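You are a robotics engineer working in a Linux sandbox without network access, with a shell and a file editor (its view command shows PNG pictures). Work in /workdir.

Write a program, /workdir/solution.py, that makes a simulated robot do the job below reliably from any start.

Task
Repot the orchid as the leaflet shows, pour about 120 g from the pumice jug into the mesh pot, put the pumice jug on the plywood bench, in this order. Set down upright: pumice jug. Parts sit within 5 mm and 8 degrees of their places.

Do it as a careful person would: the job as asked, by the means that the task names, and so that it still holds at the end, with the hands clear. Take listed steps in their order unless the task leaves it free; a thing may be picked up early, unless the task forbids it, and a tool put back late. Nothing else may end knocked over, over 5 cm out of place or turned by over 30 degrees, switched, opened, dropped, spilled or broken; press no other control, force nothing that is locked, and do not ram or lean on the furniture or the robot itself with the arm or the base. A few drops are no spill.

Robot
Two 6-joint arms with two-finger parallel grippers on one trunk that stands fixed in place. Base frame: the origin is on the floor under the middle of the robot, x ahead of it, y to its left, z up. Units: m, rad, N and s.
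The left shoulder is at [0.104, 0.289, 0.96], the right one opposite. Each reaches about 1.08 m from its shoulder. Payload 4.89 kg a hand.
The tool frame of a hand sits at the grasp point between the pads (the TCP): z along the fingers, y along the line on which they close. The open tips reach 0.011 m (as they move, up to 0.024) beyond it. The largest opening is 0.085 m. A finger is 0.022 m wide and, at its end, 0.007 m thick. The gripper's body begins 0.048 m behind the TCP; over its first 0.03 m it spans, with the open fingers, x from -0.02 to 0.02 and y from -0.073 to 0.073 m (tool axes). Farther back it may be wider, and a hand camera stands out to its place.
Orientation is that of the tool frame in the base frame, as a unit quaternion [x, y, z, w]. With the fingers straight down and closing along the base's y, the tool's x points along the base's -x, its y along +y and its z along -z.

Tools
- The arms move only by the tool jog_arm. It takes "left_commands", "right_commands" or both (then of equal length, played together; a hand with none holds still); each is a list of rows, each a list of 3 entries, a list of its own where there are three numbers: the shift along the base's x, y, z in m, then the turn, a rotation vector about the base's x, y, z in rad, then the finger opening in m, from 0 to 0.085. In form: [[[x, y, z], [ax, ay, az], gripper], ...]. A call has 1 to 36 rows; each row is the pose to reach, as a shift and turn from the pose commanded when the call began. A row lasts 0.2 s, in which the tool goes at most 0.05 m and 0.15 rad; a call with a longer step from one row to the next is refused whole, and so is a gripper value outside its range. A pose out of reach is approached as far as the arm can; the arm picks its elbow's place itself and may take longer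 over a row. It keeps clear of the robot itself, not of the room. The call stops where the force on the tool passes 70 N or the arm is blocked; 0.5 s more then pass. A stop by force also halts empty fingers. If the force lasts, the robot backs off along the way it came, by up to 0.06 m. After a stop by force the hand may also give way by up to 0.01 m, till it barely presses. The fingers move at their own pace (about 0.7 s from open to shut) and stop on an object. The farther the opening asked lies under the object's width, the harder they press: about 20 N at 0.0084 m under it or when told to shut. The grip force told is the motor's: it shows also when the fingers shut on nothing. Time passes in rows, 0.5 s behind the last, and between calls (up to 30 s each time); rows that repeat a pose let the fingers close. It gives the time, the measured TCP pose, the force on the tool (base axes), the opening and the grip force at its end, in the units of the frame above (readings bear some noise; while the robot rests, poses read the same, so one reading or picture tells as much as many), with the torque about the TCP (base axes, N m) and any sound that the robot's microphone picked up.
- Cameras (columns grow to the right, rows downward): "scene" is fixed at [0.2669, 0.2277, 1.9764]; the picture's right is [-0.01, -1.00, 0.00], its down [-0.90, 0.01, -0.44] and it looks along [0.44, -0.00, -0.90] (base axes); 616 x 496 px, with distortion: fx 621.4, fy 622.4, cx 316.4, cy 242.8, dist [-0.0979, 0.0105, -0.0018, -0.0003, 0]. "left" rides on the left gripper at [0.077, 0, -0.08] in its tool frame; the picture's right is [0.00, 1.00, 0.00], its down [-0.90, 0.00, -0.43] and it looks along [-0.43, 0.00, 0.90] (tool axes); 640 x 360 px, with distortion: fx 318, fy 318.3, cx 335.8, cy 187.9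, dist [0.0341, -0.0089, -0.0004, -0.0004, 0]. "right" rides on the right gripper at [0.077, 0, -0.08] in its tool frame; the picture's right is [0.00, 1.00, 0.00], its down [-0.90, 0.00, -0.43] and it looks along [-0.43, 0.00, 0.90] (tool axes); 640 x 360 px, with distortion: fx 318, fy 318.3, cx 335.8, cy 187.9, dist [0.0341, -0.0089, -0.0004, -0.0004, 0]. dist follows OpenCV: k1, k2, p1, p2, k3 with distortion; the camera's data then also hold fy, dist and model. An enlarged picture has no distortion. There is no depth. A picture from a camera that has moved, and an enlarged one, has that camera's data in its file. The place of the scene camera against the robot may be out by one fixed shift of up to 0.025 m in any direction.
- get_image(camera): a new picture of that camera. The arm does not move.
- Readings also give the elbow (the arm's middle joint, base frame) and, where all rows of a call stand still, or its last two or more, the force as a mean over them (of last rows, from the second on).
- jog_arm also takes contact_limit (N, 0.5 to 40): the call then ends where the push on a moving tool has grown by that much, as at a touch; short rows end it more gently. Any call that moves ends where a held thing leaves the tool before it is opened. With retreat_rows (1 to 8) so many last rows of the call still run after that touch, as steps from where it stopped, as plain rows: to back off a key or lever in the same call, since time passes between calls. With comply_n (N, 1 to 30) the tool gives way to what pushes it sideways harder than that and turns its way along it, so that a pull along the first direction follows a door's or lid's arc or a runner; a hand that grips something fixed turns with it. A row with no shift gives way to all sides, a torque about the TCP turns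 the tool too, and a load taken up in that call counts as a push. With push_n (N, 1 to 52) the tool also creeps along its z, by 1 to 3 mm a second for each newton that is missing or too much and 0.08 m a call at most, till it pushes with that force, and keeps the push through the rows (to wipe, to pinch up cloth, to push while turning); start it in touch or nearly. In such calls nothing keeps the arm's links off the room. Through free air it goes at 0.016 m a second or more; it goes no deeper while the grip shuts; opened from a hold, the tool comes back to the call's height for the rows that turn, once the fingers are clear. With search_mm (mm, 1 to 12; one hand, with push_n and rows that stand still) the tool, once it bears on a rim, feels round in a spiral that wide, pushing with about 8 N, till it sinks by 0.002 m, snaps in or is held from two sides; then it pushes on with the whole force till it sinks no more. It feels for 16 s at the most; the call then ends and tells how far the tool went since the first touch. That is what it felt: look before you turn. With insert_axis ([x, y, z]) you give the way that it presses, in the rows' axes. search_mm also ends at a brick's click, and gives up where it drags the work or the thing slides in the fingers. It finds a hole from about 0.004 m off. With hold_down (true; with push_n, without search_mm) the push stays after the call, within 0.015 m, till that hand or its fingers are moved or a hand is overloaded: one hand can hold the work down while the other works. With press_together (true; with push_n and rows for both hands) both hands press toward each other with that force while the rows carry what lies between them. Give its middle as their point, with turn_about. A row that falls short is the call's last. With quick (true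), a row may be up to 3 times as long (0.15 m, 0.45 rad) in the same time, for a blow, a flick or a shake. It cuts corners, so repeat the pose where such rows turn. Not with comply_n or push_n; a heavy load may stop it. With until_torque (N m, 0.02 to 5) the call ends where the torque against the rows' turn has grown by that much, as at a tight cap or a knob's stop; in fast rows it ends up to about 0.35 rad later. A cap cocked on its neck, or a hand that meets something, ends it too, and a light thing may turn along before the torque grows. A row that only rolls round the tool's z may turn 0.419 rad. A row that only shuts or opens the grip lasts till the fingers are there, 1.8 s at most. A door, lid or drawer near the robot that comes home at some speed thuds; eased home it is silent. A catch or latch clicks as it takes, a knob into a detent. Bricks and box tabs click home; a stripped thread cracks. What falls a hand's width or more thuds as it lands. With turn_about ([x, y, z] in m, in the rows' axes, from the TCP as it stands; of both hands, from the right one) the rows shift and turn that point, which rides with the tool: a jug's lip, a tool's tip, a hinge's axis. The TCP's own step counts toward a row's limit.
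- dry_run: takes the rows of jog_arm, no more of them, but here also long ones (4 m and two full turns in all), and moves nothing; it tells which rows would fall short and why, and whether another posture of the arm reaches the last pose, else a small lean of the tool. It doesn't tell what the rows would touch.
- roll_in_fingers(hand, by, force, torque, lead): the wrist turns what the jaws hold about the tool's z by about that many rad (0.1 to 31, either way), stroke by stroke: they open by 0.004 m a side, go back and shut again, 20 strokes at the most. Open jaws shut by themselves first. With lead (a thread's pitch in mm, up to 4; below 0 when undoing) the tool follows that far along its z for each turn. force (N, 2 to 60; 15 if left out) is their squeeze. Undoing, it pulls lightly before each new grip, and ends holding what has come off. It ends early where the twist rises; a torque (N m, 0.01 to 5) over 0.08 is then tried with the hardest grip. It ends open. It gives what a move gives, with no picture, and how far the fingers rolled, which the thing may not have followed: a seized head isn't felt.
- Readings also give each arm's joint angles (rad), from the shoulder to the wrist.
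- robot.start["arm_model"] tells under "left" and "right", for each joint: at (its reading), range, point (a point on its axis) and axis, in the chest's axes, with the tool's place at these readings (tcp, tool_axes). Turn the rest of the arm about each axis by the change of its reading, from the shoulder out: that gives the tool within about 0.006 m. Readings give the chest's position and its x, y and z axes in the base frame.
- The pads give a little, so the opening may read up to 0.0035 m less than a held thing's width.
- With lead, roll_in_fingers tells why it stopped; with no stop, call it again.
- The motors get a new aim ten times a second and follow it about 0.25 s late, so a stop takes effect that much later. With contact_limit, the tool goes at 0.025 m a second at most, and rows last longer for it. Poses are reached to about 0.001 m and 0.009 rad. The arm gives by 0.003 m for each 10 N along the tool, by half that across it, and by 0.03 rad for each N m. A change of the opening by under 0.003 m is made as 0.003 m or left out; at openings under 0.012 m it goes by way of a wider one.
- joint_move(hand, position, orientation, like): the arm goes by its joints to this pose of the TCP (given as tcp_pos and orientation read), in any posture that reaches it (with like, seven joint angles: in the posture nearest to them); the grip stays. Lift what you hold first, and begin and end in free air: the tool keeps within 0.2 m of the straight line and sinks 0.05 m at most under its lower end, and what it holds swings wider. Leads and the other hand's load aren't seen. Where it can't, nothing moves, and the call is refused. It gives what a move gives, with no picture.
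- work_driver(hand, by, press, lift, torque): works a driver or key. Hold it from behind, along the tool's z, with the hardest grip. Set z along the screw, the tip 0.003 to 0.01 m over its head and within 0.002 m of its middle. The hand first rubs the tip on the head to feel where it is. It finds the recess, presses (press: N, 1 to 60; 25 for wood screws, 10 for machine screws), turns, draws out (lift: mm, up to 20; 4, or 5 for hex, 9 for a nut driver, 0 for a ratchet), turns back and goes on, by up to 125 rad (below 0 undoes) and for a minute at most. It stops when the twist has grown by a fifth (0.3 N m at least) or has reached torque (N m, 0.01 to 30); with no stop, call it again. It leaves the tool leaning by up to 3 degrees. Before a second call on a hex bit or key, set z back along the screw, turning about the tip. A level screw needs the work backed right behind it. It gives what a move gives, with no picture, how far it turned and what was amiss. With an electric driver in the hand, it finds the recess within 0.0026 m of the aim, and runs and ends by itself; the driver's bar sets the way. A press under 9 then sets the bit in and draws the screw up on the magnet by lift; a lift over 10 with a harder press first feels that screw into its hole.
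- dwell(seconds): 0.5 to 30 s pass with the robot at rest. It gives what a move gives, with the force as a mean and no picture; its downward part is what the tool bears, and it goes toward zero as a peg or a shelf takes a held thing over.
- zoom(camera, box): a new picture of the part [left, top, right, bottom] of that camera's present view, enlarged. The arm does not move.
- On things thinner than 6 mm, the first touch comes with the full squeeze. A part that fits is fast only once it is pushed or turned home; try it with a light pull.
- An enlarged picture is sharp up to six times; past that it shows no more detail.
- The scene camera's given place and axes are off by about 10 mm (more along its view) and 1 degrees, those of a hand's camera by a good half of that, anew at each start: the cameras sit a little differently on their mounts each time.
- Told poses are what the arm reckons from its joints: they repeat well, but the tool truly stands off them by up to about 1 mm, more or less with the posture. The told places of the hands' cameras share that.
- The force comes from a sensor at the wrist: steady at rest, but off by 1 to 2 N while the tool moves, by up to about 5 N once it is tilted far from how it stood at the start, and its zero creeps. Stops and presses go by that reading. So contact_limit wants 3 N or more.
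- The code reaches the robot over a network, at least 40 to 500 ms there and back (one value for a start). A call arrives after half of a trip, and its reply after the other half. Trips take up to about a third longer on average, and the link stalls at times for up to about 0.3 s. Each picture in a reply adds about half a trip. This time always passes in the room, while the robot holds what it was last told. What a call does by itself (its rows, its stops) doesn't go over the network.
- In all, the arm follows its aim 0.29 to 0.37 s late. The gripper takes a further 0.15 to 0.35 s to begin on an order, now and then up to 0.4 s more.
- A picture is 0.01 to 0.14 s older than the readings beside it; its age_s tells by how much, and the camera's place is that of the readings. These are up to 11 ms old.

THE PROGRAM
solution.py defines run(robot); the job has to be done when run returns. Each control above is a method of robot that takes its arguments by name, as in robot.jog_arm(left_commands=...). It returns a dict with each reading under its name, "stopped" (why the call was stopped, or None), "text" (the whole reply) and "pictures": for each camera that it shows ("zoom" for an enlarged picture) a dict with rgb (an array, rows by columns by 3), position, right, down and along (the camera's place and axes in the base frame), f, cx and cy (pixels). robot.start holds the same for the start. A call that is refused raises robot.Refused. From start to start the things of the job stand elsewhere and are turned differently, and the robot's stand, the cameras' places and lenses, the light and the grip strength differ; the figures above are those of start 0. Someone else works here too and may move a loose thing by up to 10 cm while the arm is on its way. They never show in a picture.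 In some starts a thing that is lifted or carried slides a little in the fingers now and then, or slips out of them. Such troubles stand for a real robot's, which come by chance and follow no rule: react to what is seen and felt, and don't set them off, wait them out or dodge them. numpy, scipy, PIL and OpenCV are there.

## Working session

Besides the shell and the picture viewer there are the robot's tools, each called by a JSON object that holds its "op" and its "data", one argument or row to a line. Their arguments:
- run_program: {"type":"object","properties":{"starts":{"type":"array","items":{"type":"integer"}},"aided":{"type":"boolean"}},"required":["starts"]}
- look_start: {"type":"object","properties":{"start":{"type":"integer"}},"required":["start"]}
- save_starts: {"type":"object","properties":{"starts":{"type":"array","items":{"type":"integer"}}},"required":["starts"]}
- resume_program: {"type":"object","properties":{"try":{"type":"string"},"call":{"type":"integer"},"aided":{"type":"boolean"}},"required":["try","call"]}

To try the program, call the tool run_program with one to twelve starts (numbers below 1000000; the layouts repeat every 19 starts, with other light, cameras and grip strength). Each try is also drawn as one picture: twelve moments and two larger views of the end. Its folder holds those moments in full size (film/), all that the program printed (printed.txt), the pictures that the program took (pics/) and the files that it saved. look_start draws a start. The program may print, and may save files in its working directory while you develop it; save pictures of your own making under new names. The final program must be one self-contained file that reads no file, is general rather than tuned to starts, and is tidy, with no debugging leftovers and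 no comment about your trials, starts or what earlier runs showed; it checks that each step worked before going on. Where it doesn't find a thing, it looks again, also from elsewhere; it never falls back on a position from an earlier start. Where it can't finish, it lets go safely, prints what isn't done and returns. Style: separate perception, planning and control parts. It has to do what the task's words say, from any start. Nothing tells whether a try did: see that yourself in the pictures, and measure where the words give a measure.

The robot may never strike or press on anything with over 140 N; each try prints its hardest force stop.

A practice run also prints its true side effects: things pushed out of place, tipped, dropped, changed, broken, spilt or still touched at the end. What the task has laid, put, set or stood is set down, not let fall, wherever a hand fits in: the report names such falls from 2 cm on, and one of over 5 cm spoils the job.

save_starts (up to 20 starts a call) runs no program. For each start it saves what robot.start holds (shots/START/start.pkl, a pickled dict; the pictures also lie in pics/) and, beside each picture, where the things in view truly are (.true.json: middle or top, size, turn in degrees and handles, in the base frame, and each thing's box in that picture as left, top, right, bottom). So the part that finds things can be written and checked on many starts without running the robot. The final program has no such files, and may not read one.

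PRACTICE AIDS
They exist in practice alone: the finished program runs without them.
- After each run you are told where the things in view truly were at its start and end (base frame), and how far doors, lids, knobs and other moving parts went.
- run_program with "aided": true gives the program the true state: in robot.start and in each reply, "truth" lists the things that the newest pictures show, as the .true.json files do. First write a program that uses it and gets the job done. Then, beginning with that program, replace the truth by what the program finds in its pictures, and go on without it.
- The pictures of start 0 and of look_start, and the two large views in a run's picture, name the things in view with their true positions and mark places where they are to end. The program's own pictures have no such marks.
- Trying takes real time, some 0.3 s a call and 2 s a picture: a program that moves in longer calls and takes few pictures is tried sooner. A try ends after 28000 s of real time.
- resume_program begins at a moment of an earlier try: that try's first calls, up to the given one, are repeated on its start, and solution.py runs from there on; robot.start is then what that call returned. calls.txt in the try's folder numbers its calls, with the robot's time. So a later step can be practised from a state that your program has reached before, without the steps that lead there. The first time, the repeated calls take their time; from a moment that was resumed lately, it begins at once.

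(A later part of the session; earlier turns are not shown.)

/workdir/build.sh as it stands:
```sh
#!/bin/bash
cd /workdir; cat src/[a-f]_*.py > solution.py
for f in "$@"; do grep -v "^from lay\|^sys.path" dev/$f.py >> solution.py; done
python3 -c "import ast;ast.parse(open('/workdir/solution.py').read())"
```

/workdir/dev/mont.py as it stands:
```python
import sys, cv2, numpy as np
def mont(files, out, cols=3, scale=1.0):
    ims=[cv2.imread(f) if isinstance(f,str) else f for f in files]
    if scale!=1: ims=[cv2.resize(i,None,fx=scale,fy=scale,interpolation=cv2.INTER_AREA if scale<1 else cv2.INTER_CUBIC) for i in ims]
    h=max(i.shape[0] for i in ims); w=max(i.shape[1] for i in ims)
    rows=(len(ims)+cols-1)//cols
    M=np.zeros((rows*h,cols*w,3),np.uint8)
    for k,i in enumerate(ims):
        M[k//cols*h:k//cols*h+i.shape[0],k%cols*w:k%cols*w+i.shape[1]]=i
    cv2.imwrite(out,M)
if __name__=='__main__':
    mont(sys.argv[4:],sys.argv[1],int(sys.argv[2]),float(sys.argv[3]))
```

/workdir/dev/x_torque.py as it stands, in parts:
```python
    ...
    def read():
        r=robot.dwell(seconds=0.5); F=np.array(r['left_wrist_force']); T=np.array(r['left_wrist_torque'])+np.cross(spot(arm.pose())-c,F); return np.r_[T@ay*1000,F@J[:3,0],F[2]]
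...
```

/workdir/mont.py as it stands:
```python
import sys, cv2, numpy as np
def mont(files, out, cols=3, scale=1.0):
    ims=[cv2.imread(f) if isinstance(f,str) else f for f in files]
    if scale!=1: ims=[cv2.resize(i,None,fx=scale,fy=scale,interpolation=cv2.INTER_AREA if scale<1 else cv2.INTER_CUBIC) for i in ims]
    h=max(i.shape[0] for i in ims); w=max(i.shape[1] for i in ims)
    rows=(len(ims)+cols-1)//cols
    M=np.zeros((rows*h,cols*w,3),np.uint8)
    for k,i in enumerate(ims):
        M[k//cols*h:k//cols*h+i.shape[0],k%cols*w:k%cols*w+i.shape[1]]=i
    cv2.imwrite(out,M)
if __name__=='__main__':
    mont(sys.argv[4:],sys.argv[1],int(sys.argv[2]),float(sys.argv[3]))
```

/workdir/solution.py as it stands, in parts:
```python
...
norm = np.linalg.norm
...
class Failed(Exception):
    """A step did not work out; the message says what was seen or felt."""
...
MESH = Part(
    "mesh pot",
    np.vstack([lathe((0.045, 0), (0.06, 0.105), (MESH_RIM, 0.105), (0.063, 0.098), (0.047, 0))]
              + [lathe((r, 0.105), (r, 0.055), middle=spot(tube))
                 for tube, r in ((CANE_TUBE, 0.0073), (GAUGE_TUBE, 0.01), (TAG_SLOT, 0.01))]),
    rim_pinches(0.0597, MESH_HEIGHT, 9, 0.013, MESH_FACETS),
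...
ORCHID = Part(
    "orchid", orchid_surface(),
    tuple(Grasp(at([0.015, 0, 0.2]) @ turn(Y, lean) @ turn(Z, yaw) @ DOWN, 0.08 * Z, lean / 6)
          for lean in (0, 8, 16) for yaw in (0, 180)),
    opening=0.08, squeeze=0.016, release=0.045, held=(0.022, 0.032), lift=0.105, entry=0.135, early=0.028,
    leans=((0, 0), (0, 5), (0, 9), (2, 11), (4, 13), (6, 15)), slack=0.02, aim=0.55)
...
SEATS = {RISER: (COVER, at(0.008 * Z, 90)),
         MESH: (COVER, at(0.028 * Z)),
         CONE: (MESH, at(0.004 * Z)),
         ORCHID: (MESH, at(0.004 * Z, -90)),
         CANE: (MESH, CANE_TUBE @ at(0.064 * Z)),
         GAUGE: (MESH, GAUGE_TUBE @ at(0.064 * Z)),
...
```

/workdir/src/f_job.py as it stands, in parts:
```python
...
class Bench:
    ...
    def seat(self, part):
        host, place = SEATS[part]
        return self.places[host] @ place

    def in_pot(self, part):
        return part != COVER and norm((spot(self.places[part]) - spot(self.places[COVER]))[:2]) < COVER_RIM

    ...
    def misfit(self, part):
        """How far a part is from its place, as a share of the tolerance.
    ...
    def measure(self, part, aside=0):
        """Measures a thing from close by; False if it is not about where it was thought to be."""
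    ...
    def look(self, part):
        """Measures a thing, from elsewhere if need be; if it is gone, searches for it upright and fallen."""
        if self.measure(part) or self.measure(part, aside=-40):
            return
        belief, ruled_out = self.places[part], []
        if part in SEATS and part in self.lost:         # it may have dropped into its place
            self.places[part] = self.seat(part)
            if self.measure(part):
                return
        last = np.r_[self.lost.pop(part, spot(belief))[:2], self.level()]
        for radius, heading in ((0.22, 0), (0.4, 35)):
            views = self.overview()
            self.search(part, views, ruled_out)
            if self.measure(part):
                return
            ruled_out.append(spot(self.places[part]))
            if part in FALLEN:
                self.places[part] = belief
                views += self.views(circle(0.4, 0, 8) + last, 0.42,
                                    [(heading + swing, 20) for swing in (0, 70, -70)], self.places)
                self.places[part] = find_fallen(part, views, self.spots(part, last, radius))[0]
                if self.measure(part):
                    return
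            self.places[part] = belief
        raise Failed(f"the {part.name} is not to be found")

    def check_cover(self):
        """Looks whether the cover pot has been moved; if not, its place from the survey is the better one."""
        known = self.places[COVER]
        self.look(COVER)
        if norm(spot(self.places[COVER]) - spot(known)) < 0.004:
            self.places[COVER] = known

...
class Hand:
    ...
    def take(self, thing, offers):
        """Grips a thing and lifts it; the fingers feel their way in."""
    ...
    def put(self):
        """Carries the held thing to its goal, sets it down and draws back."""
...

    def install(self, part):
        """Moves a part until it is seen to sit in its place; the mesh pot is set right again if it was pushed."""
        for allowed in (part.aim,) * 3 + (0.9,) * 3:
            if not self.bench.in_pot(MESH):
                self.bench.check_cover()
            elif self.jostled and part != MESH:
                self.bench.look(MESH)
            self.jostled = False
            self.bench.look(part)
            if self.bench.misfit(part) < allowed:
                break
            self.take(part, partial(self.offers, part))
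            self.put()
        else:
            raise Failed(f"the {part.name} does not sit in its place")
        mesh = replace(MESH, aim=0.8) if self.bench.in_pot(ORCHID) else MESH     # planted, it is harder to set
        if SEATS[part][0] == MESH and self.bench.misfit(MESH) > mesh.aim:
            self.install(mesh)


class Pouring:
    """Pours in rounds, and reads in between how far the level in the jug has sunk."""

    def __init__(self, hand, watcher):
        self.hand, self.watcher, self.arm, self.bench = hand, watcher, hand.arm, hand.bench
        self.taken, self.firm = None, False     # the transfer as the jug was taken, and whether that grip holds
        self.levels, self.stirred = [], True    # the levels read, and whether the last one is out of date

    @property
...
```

```bash
cd /workdir && python3 - <<'E'
def sub(p,old,new):
    s=open(p).read(); assert s.count(old)==1,(p,old,s.count(old)); open(p,'w').write(s.replace(old,new))
j='src/f_job.py'
sub(j,'''            self.places[part] = self.seat(part)
            if self.measure(part):
                return
''','''            self.places[part] = self.seat(part)
            if self.measure(part) and self.misfit(part) < 1:
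                return
            self.places[part] = belief
''')
s=open(j).read(); a=s.index('    def install(self, part):'); b=s.index('class Pouring')
s=s[:a]+'''    def install(self, part):
        """Moves a part until it is seen to sit in its place; the mesh pot is set right again if it was pushed."""
        bench, in_mesh = self.bench, SEATS[part][0] == MESH
        for allowed in (part.aim,) * 3 + (0.9,) * 3:
            if not bench.in_pot(MESH):
                bench.check_cover()
            elif in_mesh and self.jostled:
                bench.look(MESH)
            self.jostled = False
            bench.look(part)
            if bench.misfit(part) < allowed:
                break
            if in_mesh and bench.misfit(MESH) > 1.5:
                self.right_mesh()
            self.take(part, partial(self.offers, part))
            self.put()
        else:
            raise Failed(f"the {part.name} does not sit in its place")
        if in_mesh:
            self.right_mesh()

    def right_mesh(self):
        mesh = replace(MESH, aim=0.8) if self.bench.in_pot(ORCHID) else MESH     # planted, it is harder to set
        if self.bench.misfit(MESH) > mesh.aim:
            self.install(mesh)


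'''+s[b:]
open(j,'w').write(s)
E
./build.sh && awk 'length>120' solution.py | wc -l; diff dev/final_b.txt solution.py; cp solution.py dev/final_c.txt
```

```text
0
299c299
<     period=15, opening=0.03, release=0.016, held=(0.004, 0.009), lift=0.045, entry=0.06, early=0.028,
---
>     period=15, opening=0.03, release=0.016, held=(0.004, 0.009), lift=0.045, entry=0.07, early=0.028,
306,307c306,307
<     period=15, opening=0.03, squeeze=0.004, release=0.02, held=(0.009, 0.014), lift=0.045, entry=0.06,
<     foot=0.006)
---
>     period=15, opening=0.03, squeeze=0.004, release=0.02, held=(0.009, 0.014), lift=0.045, entry=0.07,
>     early=0.028, foot=0.006)
312c312
<     opening=0.018, release=0.01, held=(0.0008, 0.0035), lift=0.045, entry=0.05, foot=0.006)
---
>     opening=0.018, release=0.01, held=(0.0008, 0.0035), lift=0.045, entry=0.06, early=0.026, foot=0.006)
1584a1585,1589
>         if part in SEATS and part in self.lost:         # it may have dropped into its place
>             self.places[part] = self.seat(part)
>             if self.measure(part) and self.misfit(part) < 1:
>                 return
>             self.places[part] = belief
1622a1628
>         self.jostled = False        # whether a thing has met the mesh pot on its way in, and may have pushed it
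1710a1717
>             self.jostled = True
1740c1747,1748
<                 arm.feel([upright, at(-0.3 * Z) @ upright])
---
>                 if arm.holds(plan.part):
>                     arm.feel([upright, at(-0.3 * Z) @ upright])
1761a1770
>         bench, in_mesh = self.bench, SEATS[part][0] == MESH
1763,1766c1772,1778
<             if not self.bench.in_pot(MESH):
<                 self.bench.check_cover()
<             self.bench.look(part)
<             if self.bench.misfit(part) < allowed:
---
>             if not bench.in_pot(MESH):
>                 bench.check_cover()
>             elif in_mesh and self.jostled:
>                 bench.look(MESH)
>             self.jostled = False
>             bench.look(part)
>             if bench.misfit(part) < allowed:
1767a1780,1781
>             if in_mesh and bench.misfit(MESH) > 1.5:
>                 self.right_mesh()
1771a1786,1789
>         if in_mesh:
>             self.right_mesh()
> 
>     def right_mesh(self):
1773c1791
<         if SEATS[part][0] == MESH and self.bench.misfit(MESH) > mesh.aim:
---
>         if self.bench.misfit(MESH) > mesh.aim:
```

{"op": "run_program", "data": {
  "starts": [342,343,344,345,346,347,348,349,350,351]
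}}

```text
start 342: the program ran to its end; ended at 919 s after 302 calls; force stops 0; side effects: none; picture: runs/102_start342/film.png
truly, at the start (base frame, m): pot riser middle [0.803, 0.106, 0.75], turned -85.0 degrees; mesh pot middle [1.034, -0.022, 0.793], turned -64.0 degrees; air cone middle [0.72, 0.225, 0.764], turned -78.0 degrees; potbound orchid middle [0.818, 0.441, 0.869], turned -89.0 degrees; green cane middle [0.738, 0.449, 0.846], turned -90.0 degrees; water level gauge middle [0.735, 0.401, 0.791], turned -90.0 degrees; yellow name tag middle [0.736, 0.351, 0.791], turned -90.0 degrees; pumice jug middle [0.76, -0.043, 0.803], turned 111.0 degrees; plywood bench top [0.96, -0.079, 0.74], turned -90.0 degrees; green riser middle [0.75, -0.206, 0.807], turned -90.0 degrees; red riser middle [0.75, -0.154, 0.784], turned -90.0 degrees; blue riser middle [0.75, -0.258, 0.799], turned -90.0 degrees; yellow riser middle [0.75, -0.31, 0.792], turned -90.0 degrees
truly, at the end (base frame, m): pot riser middle [0.883, 0.26, 0.758], turned -90.0 degrees; mesh pot middle [0.88, 0.262, 0.821], turned -90.0 degrees; potbound orchid middle [0.882, 0.264, 0.902], turned -89.0 degrees; green cane middle [0.93, 0.26, 0.932], turned -90.0 degrees; water level gauge middle [0.859, 0.221, 0.877], turned -89.0 degrees; yellow name tag middle [0.858, 0.306, 0.887], turned -152.0 degrees; pumice jug middle [0.682, -0.055, 0.803], turned 163.0 degrees; plywood bench top [0.96, -0.079, 0.74], turned -90.0 degrees; yellow riser middle [0.75, -0.31, 0.792], turned -90.0 degrees; pressure gauge middle [0.75, -0.362, 0.771], turned -90.0 degrees
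Done; about 115 g were poured.

start 343: the program ran to its end; ended at 956 s after 300 calls; force stops 0; side effects: none; picture: runs/102_start343/film.png
truly, at the start (base frame, m): pot riser middle [0.619, 0.126, 0.75], turned -97.0 degrees; mesh pot middle [0.782, 0.061, 0.793], turned 93.0 degrees; air cone middle [0.621, 0.257, 0.764], turned -49.0 degrees; potbound orchid middle [0.742, 0.499, 0.869], turned -90.0 degrees; green cane middle [0.638, 0.448, 0.846], turned -90.0 degrees; water level gauge middle [0.635, 0.401, 0.791], turned -90.0 degrees; yellow name tag middle [0.636, 0.351, 0.791], turned -90.0 degrees; pumice jug middle [0.62, -0.018, 0.803], turned -82.0 degrees; plywood bench top [0.86, -0.079, 0.74], turned -90.0 degrees
truly, at the end (base frame, m): mesh pot middle [0.78, 0.261, 0.821], turned -90.0 degrees; potbound orchid middle [0.782, 0.263, 0.902], turned -91.0 degrees; green cane middle [0.83, 0.261, 0.932], turned -96.0 degrees; water level gauge middle [0.759, 0.221, 0.877], turned -91.0 degrees; yellow name tag middle [0.759, 0.303, 0.887], turned -152.0 degrees; pumice jug middle [0.612, -0.056, 0.803], turned 160.0 degrees; plywood bench top [0.86, -0.079, 0.74], turned -90.0 degrees; yellow riser middle [0.65, -0.31, 0.792], turned -90.0 degrees; pressure gauge middle [0.65, -0.362, 0.771], turned -90.0 degrees; blue riser middle [0.65, -0.258, 0.799], turned -90.0 degrees; nozzle strainer middle [0.65, -0.439, 0.759], turned -90.0 degrees; nozzle strainer middle [0.65, -0.484, 0.759], turned -90.0 degrees; green riser middle [0.65, -0.206, 0.807], turned -90.0 degrees
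Done; about 115 g were poured.

start 344: the program ran to its end; ended at 1170 s after 363 calls; force stops 0; side effects: none; picture: runs/102_start344/film.png
truly, at the start (base frame, m): pot riser middle [0.613, 0.027, 0.75], turned -88.0 degrees; mesh pot middle [0.849, -0.107, 0.793], turned -166.0 degrees; air cone middle [0.916, 0.288, 0.764], turned 63.0 degrees; potbound orchid middle [0.735, 0.388, 0.869], turned -103.0 degrees; green cane middle [0.638, 0.349, 0.846], turned -90.0 degrees; water level gauge middle [0.635, 0.301, 0.791], turned -90.0 degrees; yellow name tag middle [0.636, 0.251, 0.791], turned -90.0 degrees; pumice jug middle [0.636, -0.101, 0.803], turned 180.0 degrees; plywood bench top [0.86, -0.179, 0.74], turned -90.0 degrees; green riser middle [0.65, -0.306, 0.807], turned -90.0 degrees; red riser middle [0.65, -0.254, 0.784], turned -90.0 degrees; blue riser middle [0.65, -0.358, 0.799], turned -90.0 degrees; outgrown clear pot middle [0.734, 0.384, 0.776], turned -103.0 degrees
truly, at the end (base frame, m): mesh pot middle [0.78, 0.162, 0.821], turned -90.0 degrees; potbound orchid middle [0.782, 0.164, 0.902], turned -91.0 degrees; green cane middle [0.824, 0.162, 0.932], turned -97.0 degrees; water level gauge middle [0.759, 0.121, 0.877], turned -91.0 degrees; yellow name tag middle [0.758, 0.205, 0.887], turned -153.0 degrees; pumice jug middle [0.608, -0.081, 0.803], turned 147.0 degrees; plywood bench top [0.86, -0.179, 0.74], turned -90.0 degrees; red riser middle [0.65, -0.254, 0.784], turned -90.0 degrees
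Done; about 117 g were poured.

start 345: the program ran to its end; ended at 1019 s after 329 calls; force stops 0; side effects: none; picture: runs/102_start345/film.png
truly, at the start (base frame, m): pot riser middle [0.538, 0.013, 0.75], turned 180.0 degrees; mesh pot middle [0.756, -0.029, 0.793], turned 69.0 degrees; air cone middle [0.592, 0.475, 0.764], turned -160.0 degrees; potbound orchid middle [0.728, 0.379, 0.869], turned -61.0 degrees; green cane middle [0.588, 0.349, 0.846], turned -90.0 degrees; water level gauge middle [0.585, 0.301, 0.791], turned -90.0 degrees; yellow name tag middle [0.586, 0.251, 0.791], turned -90.0 degrees; pumice jug middle [0.578, -0.152, 0.803], turned 20.0 degrees; plywood bench top [0.81, -0.179, 0.74], turned -90.0 degrees; red riser middle [0.6, -0.254, 0.784], turned -90.0 degrees; green riser middle [0.6, -0.306, 0.807], turned -90.0 degrees
truly, at the end (base frame, m): mesh pot middle [0.731, 0.162, 0.821], turned -89.0 degrees; potbound orchid middle [0.732, 0.164, 0.902], turned -91.0 degrees; green cane middle [0.778, 0.162, 0.932], turned -96.0 degrees; water level gauge middle [0.71, 0.121, 0.877], turned -89.0 degrees; yellow name tag middle [0.708, 0.202, 0.887], turned -151.0 degrees; pumice jug middle [0.544, -0.084, 0.803], turned 134.0 degrees; plywood bench top [0.81, -0.179, 0.74], turned -90.0 degrees; blue riser middle [0.6, -0.358, 0.799], turned -90.0 degrees; green riser middle [0.6, -0.306, 0.807], turned -90.0 degrees; red riser middle [0.6, -0.254, 0.784], turned -90.0 degrees
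Done; about 125 g were poured.

start 346: the program ran to its end; ended at 1119 s after 358 calls; force stops 0; side effects: none; picture: runs/102_start346/film.png
truly, at the start (base frame, m): pot riser middle [0.561, 0.068, 0.75], turned 163.0 degrees; mesh pot middle [0.761, 0.061, 0.793], turned -107.0 degrees; air cone middle [0.599, 0.194, 0.764], turned -157.0 degrees; potbound orchid middle [0.767, 0.494, 0.869], turned -96.0 degrees; green cane middle [0.588, 0.449, 0.846], turned -90.0 degrees; water level gauge middle [0.585, 0.401, 0.791], turned -90.0 degrees; yellow name tag middle [0.586, 0.351, 0.791], turned -90.0 degrees; pumice jug middle [0.575, -0.068, 0.803], turned 173.0 degrees; plywood bench top [0.81, -0.079, 0.74], turned -90.0 degrees; green riser middle [0.6, -0.206, 0.807], turned -90.0 degrees; red riser middle [0.6, -0.154, 0.784], turned -90.0 degrees; blue riser middle [0.6, -0.258, 0.799], turned -90.0 degrees; yellow riser middle [0.6, -0.31, 0.792], turned -90.0 degrees; yellow mist nozzle middle [0.73, -0.144, 0.755], turned -90.0 degrees; pressure gauge middle [0.6, -0.362, 0.771], turned -90.0 degrees; green mist nozzle middle [0.73, -0.199, 0.755], turned -90.0 degrees
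truly, at the end (base frame, m): mesh pot middle [0.729, 0.26, 0.821], turned -91.0 degrees; potbound orchid middle [0.733, 0.264, 0.902], turned -91.0 degrees; green cane middle [0.776, 0.258, 0.932], turned -104.0 degrees; water level gauge middle [0.707, 0.22, 0.877], turned -91.0 degrees; yellow name tag middle [0.709, 0.302, 0.887], turned -153.0 degrees; pumice jug middle [0.672, 0.1, 0.803], turned 153.0 degrees; plywood bench top [0.81, -0.079, 0.74], turned -90.0 degrees; yellow riser middle [0.6, -0.31, 0.792], turned -90.0 degrees; pressure gauge middle [0.6, -0.362, 0.771], turned -90.0 degrees; blue riser middle [0.6, -0.258, 0.799], turned -90.0 degrees; green riser middle [0.6, -0.206, 0.807], turned -90.0 degrees
Done; about 125 g were poured.

start 347: the program ran to its end; ended at 968 s after 315 calls; force stops 0; side effects: none; picture: runs/102_start347/film.png
truly, at the start (base frame, m): pot riser middle [0.55, -0.034, 0.75], turned 100.0 degrees; mesh pot middle [0.784, -0.007, 0.793], turned -177.0 degrees; air cone middle [0.647, 0.148, 0.764], turned -56.0 degrees; potbound orchid middle [0.736, 0.34, 0.869], turned -72.0 degrees; green cane middle [0.638, 0.349, 0.846], turned -90.0 degrees; water level gauge middle [0.635, 0.301, 0.791], turned -90.0 degrees; yellow name tag middle [0.636, 0.251, 0.791], turned -90.0 degrees; pumice jug middle [0.735, -0.147, 0.803], turned 6.0 degrees; plywood bench top [0.86, -0.179, 0.74], turned -90.0 degrees; green riser middle [0.65, -0.306, 0.807], turned -90.0 degrees; red riser middle [0.65, -0.254, 0.784], turned -90.0 degrees; outgrown clear pot middle [0.737, 0.336, 0.776], turned -72.0 degrees; blue riser middle [0.65, -0.358, 0.799], turned -90.0 degrees; glazed cover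 pot middle [0.78, 0.161, 0.798], turned -90.0 degrees; yellow riser middle [0.65, -0.41, 0.792], turned -90.0 degrees
truly, at the end (base frame, m): mesh pot middle [0.779, 0.161, 0.821], turned -91.0 degrees; potbound orchid middle [0.782, 0.165, 0.902], turned -92.0 degrees; green cane middle [0.823, 0.162, 0.932], turned -97.0 degrees; water level gauge middle [0.757, 0.12, 0.877], turned -90.0 degrees; yellow name tag middle [0.757, 0.201, 0.887], turned -153.0 degrees; pumice jug middle [0.613, -0.094, 0.803], turned 157.0 degrees; plywood bench top [0.86, -0.179, 0.74], turned -90.0 degrees; blue riser middle [0.65, -0.358, 0.799], turned -90.0 degrees; yellow riser middle [0.65, -0.41, 0.792], turned -90.0 degrees; green riser middle [0.65, -0.306, 0.807], turned -90.0 degrees; pressure gauge middle [0.65, -0.462, 0.771], turned -90.0 degrees; red riser middle [0.65, -0.254, 0.784], turned -90.0 degrees
Done; about 117 g were poured.

start 348: the program ran to its end; ended at 1101 s after 365 calls; force stops 0; side effects: none; picture: runs/102_start348/film.png
truly, at the start (base frame, m): pot riser middle [0.664, 0.198, 0.75], turned 101.0 degrees; mesh pot middle [0.931, -0.049, 0.793], turned -73.0 degrees; air cone middle [0.701, 0.414, 0.764], turned -64.0 degrees; potbound orchid middle [0.902, 0.394, 0.869], turned -125.0 degrees; green cane middle [0.738, 0.349, 0.846], turned -90.0 degrees; water level gauge middle [0.735, 0.301, 0.791], turned -90.0 degrees; yellow name tag middle [0.736, 0.251, 0.791], turned -90.0 degrees; pumice jug middle [0.769, -0.057, 0.803], turned -123.0 degrees; plywood bench top [0.96, -0.179, 0.74], turned -90.0 degrees; green riser middle [0.75, -0.306, 0.807], turned -90.0 degrees; red riser middle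 [0.75, -0.254, 0.784], turned -90.0 degrees; blue riser middle [0.75, -0.358, 0.799], turned -90.0 degrees
truly, at the end (base frame, m): mesh pot middle [0.879, 0.161, 0.821], turned -89.0 degrees; potbound orchid middle [0.883, 0.165, 0.902], turned -94.0 degrees; green cane middle [0.928, 0.159, 0.932], turned -92.0 degrees; water level gauge middle [0.859, 0.12, 0.877], turned -88.0 degrees; yellow name tag middle [0.856, 0.201, 0.887], turned -151.0 degrees; pumice jug middle [0.629, -0.125, 0.803], turned 158.0 degrees; plywood bench top [0.96, -0.179, 0.74], turned -90.0 degrees; blue riser middle [0.75, -0.358, 0.799], turned -90.0 degrees; yellow riser middle [0.75, -0.41, 0.792], turned -90.0 degrees; green riser middle [0.75, -0.306, 0.807], turned -90.0 degrees; pressure gauge middle [0.75, -0.462, 0.771], turned -90.0 degrees
Done; about 116 g were poured.

start 349: the program ran to its end; ended at 888 s after 290 calls; force stops 0; side effects: none; picture: runs/102_start349/film.png
truly, at the start (base frame, m): pot riser middle [0.528, 0.074, 0.75], turned -95.0 degrees; mesh pot middle [0.685, -0.109, 0.793], turned -75.0 degrees; air cone middle [0.626, 0.027, 0.764], turned -89.0 degrees; potbound orchid middle [0.733, 0.372, 0.869], turned -122.0 degrees; green cane middle [0.538, 0.349, 0.846], turned -90.0 degrees; water level gauge middle [0.535, 0.301, 0.791], turned -90.0 degrees; yellow name tag middle [0.536, 0.251, 0.791], turned -90.0 degrees; pumice jug middle [0.454, -0.132, 0.803], turned -119.0 degrees; green riser middle [0.55, -0.306, 0.807], turned -90.0 degrees; red riser middle [0.55, -0.254, 0.784], turned -90.0 degrees; blue riser middle [0.55, -0.358, 0.799], turned -90.0 degrees; glazed cover pot middle [0.68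, 0.161, 0.798], turned -90.0 degrees; yellow mist nozzle middle [0.68, -0.244, 0.755], turned -90.0 degrees; yellow riser middle [0.55, -0.41, 0.792], turned -90.0 degrees; green mist nozzle middle [0.68, -0.299, 0.755], turned -90.0 degrees
truly, at the end (base frame, m): mesh pot middle [0.679, 0.163, 0.821], turned -90.0 degrees; potbound orchid middle [0.681, 0.167, 0.902], turned -90.0 degrees; green cane middle [0.728, 0.161, 0.932], turned -89.0 degrees; water level gauge middle [0.658, 0.122, 0.877], turned -90.0 degrees; yellow name tag middle [0.658, 0.204, 0.887], turned -152.0 degrees; pumice jug middle [0.498, -0.116, 0.803], turned 128.0 degrees; plywood bench top [0.76, -0.179, 0.74], turned -90.0 degrees; blue riser middle [0.55, -0.358, 0.799], turned -90.0 degrees; yellow riser middle [0.55, -0.41, 0.792], turned -90.0 degrees; green riser middle [0.55, -0.306, 0.807], turned -90.0 degrees; pressure gauge middle [0.55, -0.462, 0.771], turned -90.0 degrees; red riser middle [0.55, -0.254, 0.784], turned -90.0 degrees
Done; about 117 g were poured.

start 350: the program ran to its end; ended at 1133 s after 331 calls; force stops 0; side effects: none; picture: runs/102_start350/film.png
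truly, at the start (base frame, m): pot riser middle [0.501, 0.01, 0.75], turned -35.0 degrees; mesh pot middle [0.708, -0.066, 0.793], turned 175.0 degrees; air cone middle [0.483, 0.226, 0.764], turned -15.0 degrees; potbound orchid middle [0.763, 0.454, 0.869], turned -80.0 degrees; green cane middle [0.538, 0.398, 0.846], turned -90.0 degrees; water level gauge middle [0.535, 0.351, 0.791], turned -90.0 degrees; yellow name tag middle [0.536, 0.301, 0.791], turned -90.0 degrees; pumice jug middle [0.694, 0.069, 0.803], turned -1.0 degrees; plywood bench top [0.76, -0.129, 0.74], turned -90.0 degrees; glazed cover pot middle [0.68, 0.211, 0.798], turned -90.0 degrees
truly, at the end (base frame, m): mesh pot middle [0.68, 0.211, 0.821], turned -90.0 degrees; potbound orchid middle [0.682, 0.214, 0.902], turned -90.0 degrees; green cane middle [0.73, 0.211, 0.932], turned -86.0 degrees; water level gauge middle [0.659, 0.171, 0.877], turned -90.0 degrees; yellow name tag middle [0.658, 0.253, 0.887], turned -152.0 degrees; pumice jug middle [0.5, -0.097, 0.803], turned 130.0 degrees; plywood bench top [0.76, -0.129, 0.74], turned -90.0 degrees; blue riser middle [0.55, -0.308, 0.799], turned -90.0 degrees; green riser middle [0.55, -0.256, 0.807], turned -90.0 degrees; glazed cover pot middle [0.68, 0.211, 0.798], turned -90.0 degrees
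Done; about 118 g were poured.

start 351: the program ran to its end; ended at 1105 s after 345 calls; force stops 0; side effects: none; picture: runs/102_start351/film.png
truly, at the start (base frame, m): pot riser middle [0.504, 0.096, 0.75], turned -126.0 degrees; mesh pot middle [0.7, -0.133, 0.793], turned 71.0 degrees; air cone middle [0.461, 0.234, 0.764], turned 88.0 degrees; potbound orchid middle [0.724, 0.372, 0.869], turned -97.0 degrees; green cane middle [0.538, 0.349, 0.846], turned -90.0 degrees; water level gauge middle [0.535, 0.301, 0.791], turned -90.0 degrees; yellow name tag middle [0.536, 0.251, 0.791], turned -90.0 degrees; pumice jug middle [0.511, -0.156, 0.803], turned 167.0 degrees; plywood bench top [0.76, -0.179, 0.74], turned -90.0 degrees; green riser middle [0.55, -0.306, 0.807], turned -90.0 degrees; red riser middle [0.55, -0.254, 0.784], turned -90.0 degrees
truly, at the end (base frame, m): mesh pot middle [0.681, 0.16, 0.821], turned -90.0 degrees; potbound orchid middle [0.683, 0.163, 0.902], turned -91.0 degrees; green cane middle [0.728, 0.161, 0.932], turned -90.0 degrees; water level gauge middle [0.66, 0.12, 0.877], turned -90.0 degrees; yellow name tag middle [0.66, 0.202, 0.887], turned -152.0 degrees; pumice jug middle [0.496, -0.115, 0.803], turned 128.0 degrees; plywood bench top [0.76, -0.179, 0.74], turned -90.0 degrees; blue riser middle [0.55, -0.358, 0.799], turned -90.0 degrees; yellow riser middle [0.55, -0.41, 0.792], turned -90.0 degrees; green riser middle [0.55, -0.306, 0.807], turned -90.0 degrees; red riser middle [0.55, -0.254, 0.784], turned -90.0 degrees; glazed cover pot middle [0.68, 0.161, 0.798], turned -90.0 degrees
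Done; about 118 g were poured.
```

```bash
cd /workdir && python3 - <<'E'
import numpy as np
R={342:((.96,-.079),(.88,.262),(.882,.264),(.93,.26),(.859,.221),(.858,.306)),
343:((.86,-.079),(.78,.261),(.782,.263),(.83,.261),(.759,.221),(.759,.303)),
344:((.86,-.179),(.78,.162),(.782,.164),(.824,.162),(.759,.121),(.758,.205)),
345:((.81,-.179),(.731,.162),(.732,.164),(.778,.162),(.71,.121),(.708,.202)),
346:((.81,-.079),(.729,.26),(.733,.264),(.776,.258),(.707,.22),(.709,.302)),
347:((.86,-.179),(.779,.161),(.782,.165),(.823,.162),(.757,.12),(.757,.201)),
348:((.96,-.179),(.879,.161),(.883,.165),(.928,.159),(.859,.12),(.856,.201)),
349:((.76,-.179),(.679,.163),(.681,.167),(.728,.161),(.658,.122),(.658,.204)),
350:((.76,-.129),(.68,.211),(.682,.214),(.73,.211),(.659,.171),(.658,.253)),
351:((.76,-.179),(.681,.16),(.683,.163),(.728,.161),(.66,.12),(.66,.202))}
N=np.array([(0,0),(0,.0043),(.047,0),(-.0211,-.0397),(-.0225,.0424)])
for s,v in R.items():
    v=np.array(v); C=v[0]+(-.08,.34); print(s,'mesh orchid cane gauge tag (mm):',(np.linalg.norm(v[1:]-C-N,axis=1)*1000).round(1))
import cv2
from mont import mont
ims=[]
for s in R:
    im=cv2.imread(f'runs/102_start{s}/film.png'); fs=sorted(__import__('glob').glob(f'runs/102_start{s}/film/*.png'))
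    i=cv2.imread(fs[-1]); i=cv2.resize(i,(380,int(380*i.shape[0]/i.shape[1])),interpolation=cv2.INTER_AREA); cv2.putText(i,str(s),(5,20),0,0.7,(0,255,255),2); ims.append(i)
print(fs); mont(ims,'/tmp/ends.png',4)
E
cmp solution.py dev/final_c.txt && cmp solution.py runs/102_start351/solution.py && echo same
```

```text
342 mesh orchid cane gauge tag (mm): [1.  2.4 3.2 0.3 2.6]
343 mesh orchid cane gauge tag (mm): [0.  3.  3.  0.3 1.6]
344 mesh orchid cane gauge tag (mm): [1.  2.4 3.2 0.3 1.7]
345 mesh orchid cane gauge tag (mm): [1.4 2.4 1.4 1.1 1.5]
346 mesh orchid cane gauge tag (mm): [1.4 3.3 3.2 2.3 2.1]
347 mesh orchid cane gauge tag (mm): [1.  2.  4.1 2.3 2.5]
348 mesh orchid cane gauge tag (mm): [1.  3.  2.2 1.3 2.8]
349 mesh orchid cane gauge tag (mm): [2.2 2.  1.  1.1 0.8]
350 mesh orchid cane gauge tag (mm): [0.  2.4 3.  0.3 0.6]
351 mesh orchid cane gauge tag (mm): [1.4 3.8 1.  1.7 2.9]
['runs/102_start351/film/00_0s.png', 'runs/102_start351/film/01_35s.png', 'runs/102_start351/film/02_101s.png', 'runs/102_start351/film/03_166s.png', 'runs/102_start351/film/04_212s.png', 'runs/102_start351/film/05_277s.png', 'runs/102_start351/film/06_348s.png', 'runs/102_start351/film/07_434s.png', 'runs/102_start351/film/08_538s.png', 'runs/102_start351/film/09_755s.png', 'runs/102_start351/film/10_937s.png', 'runs/102_start351/film/11_1105s.png']
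same
```

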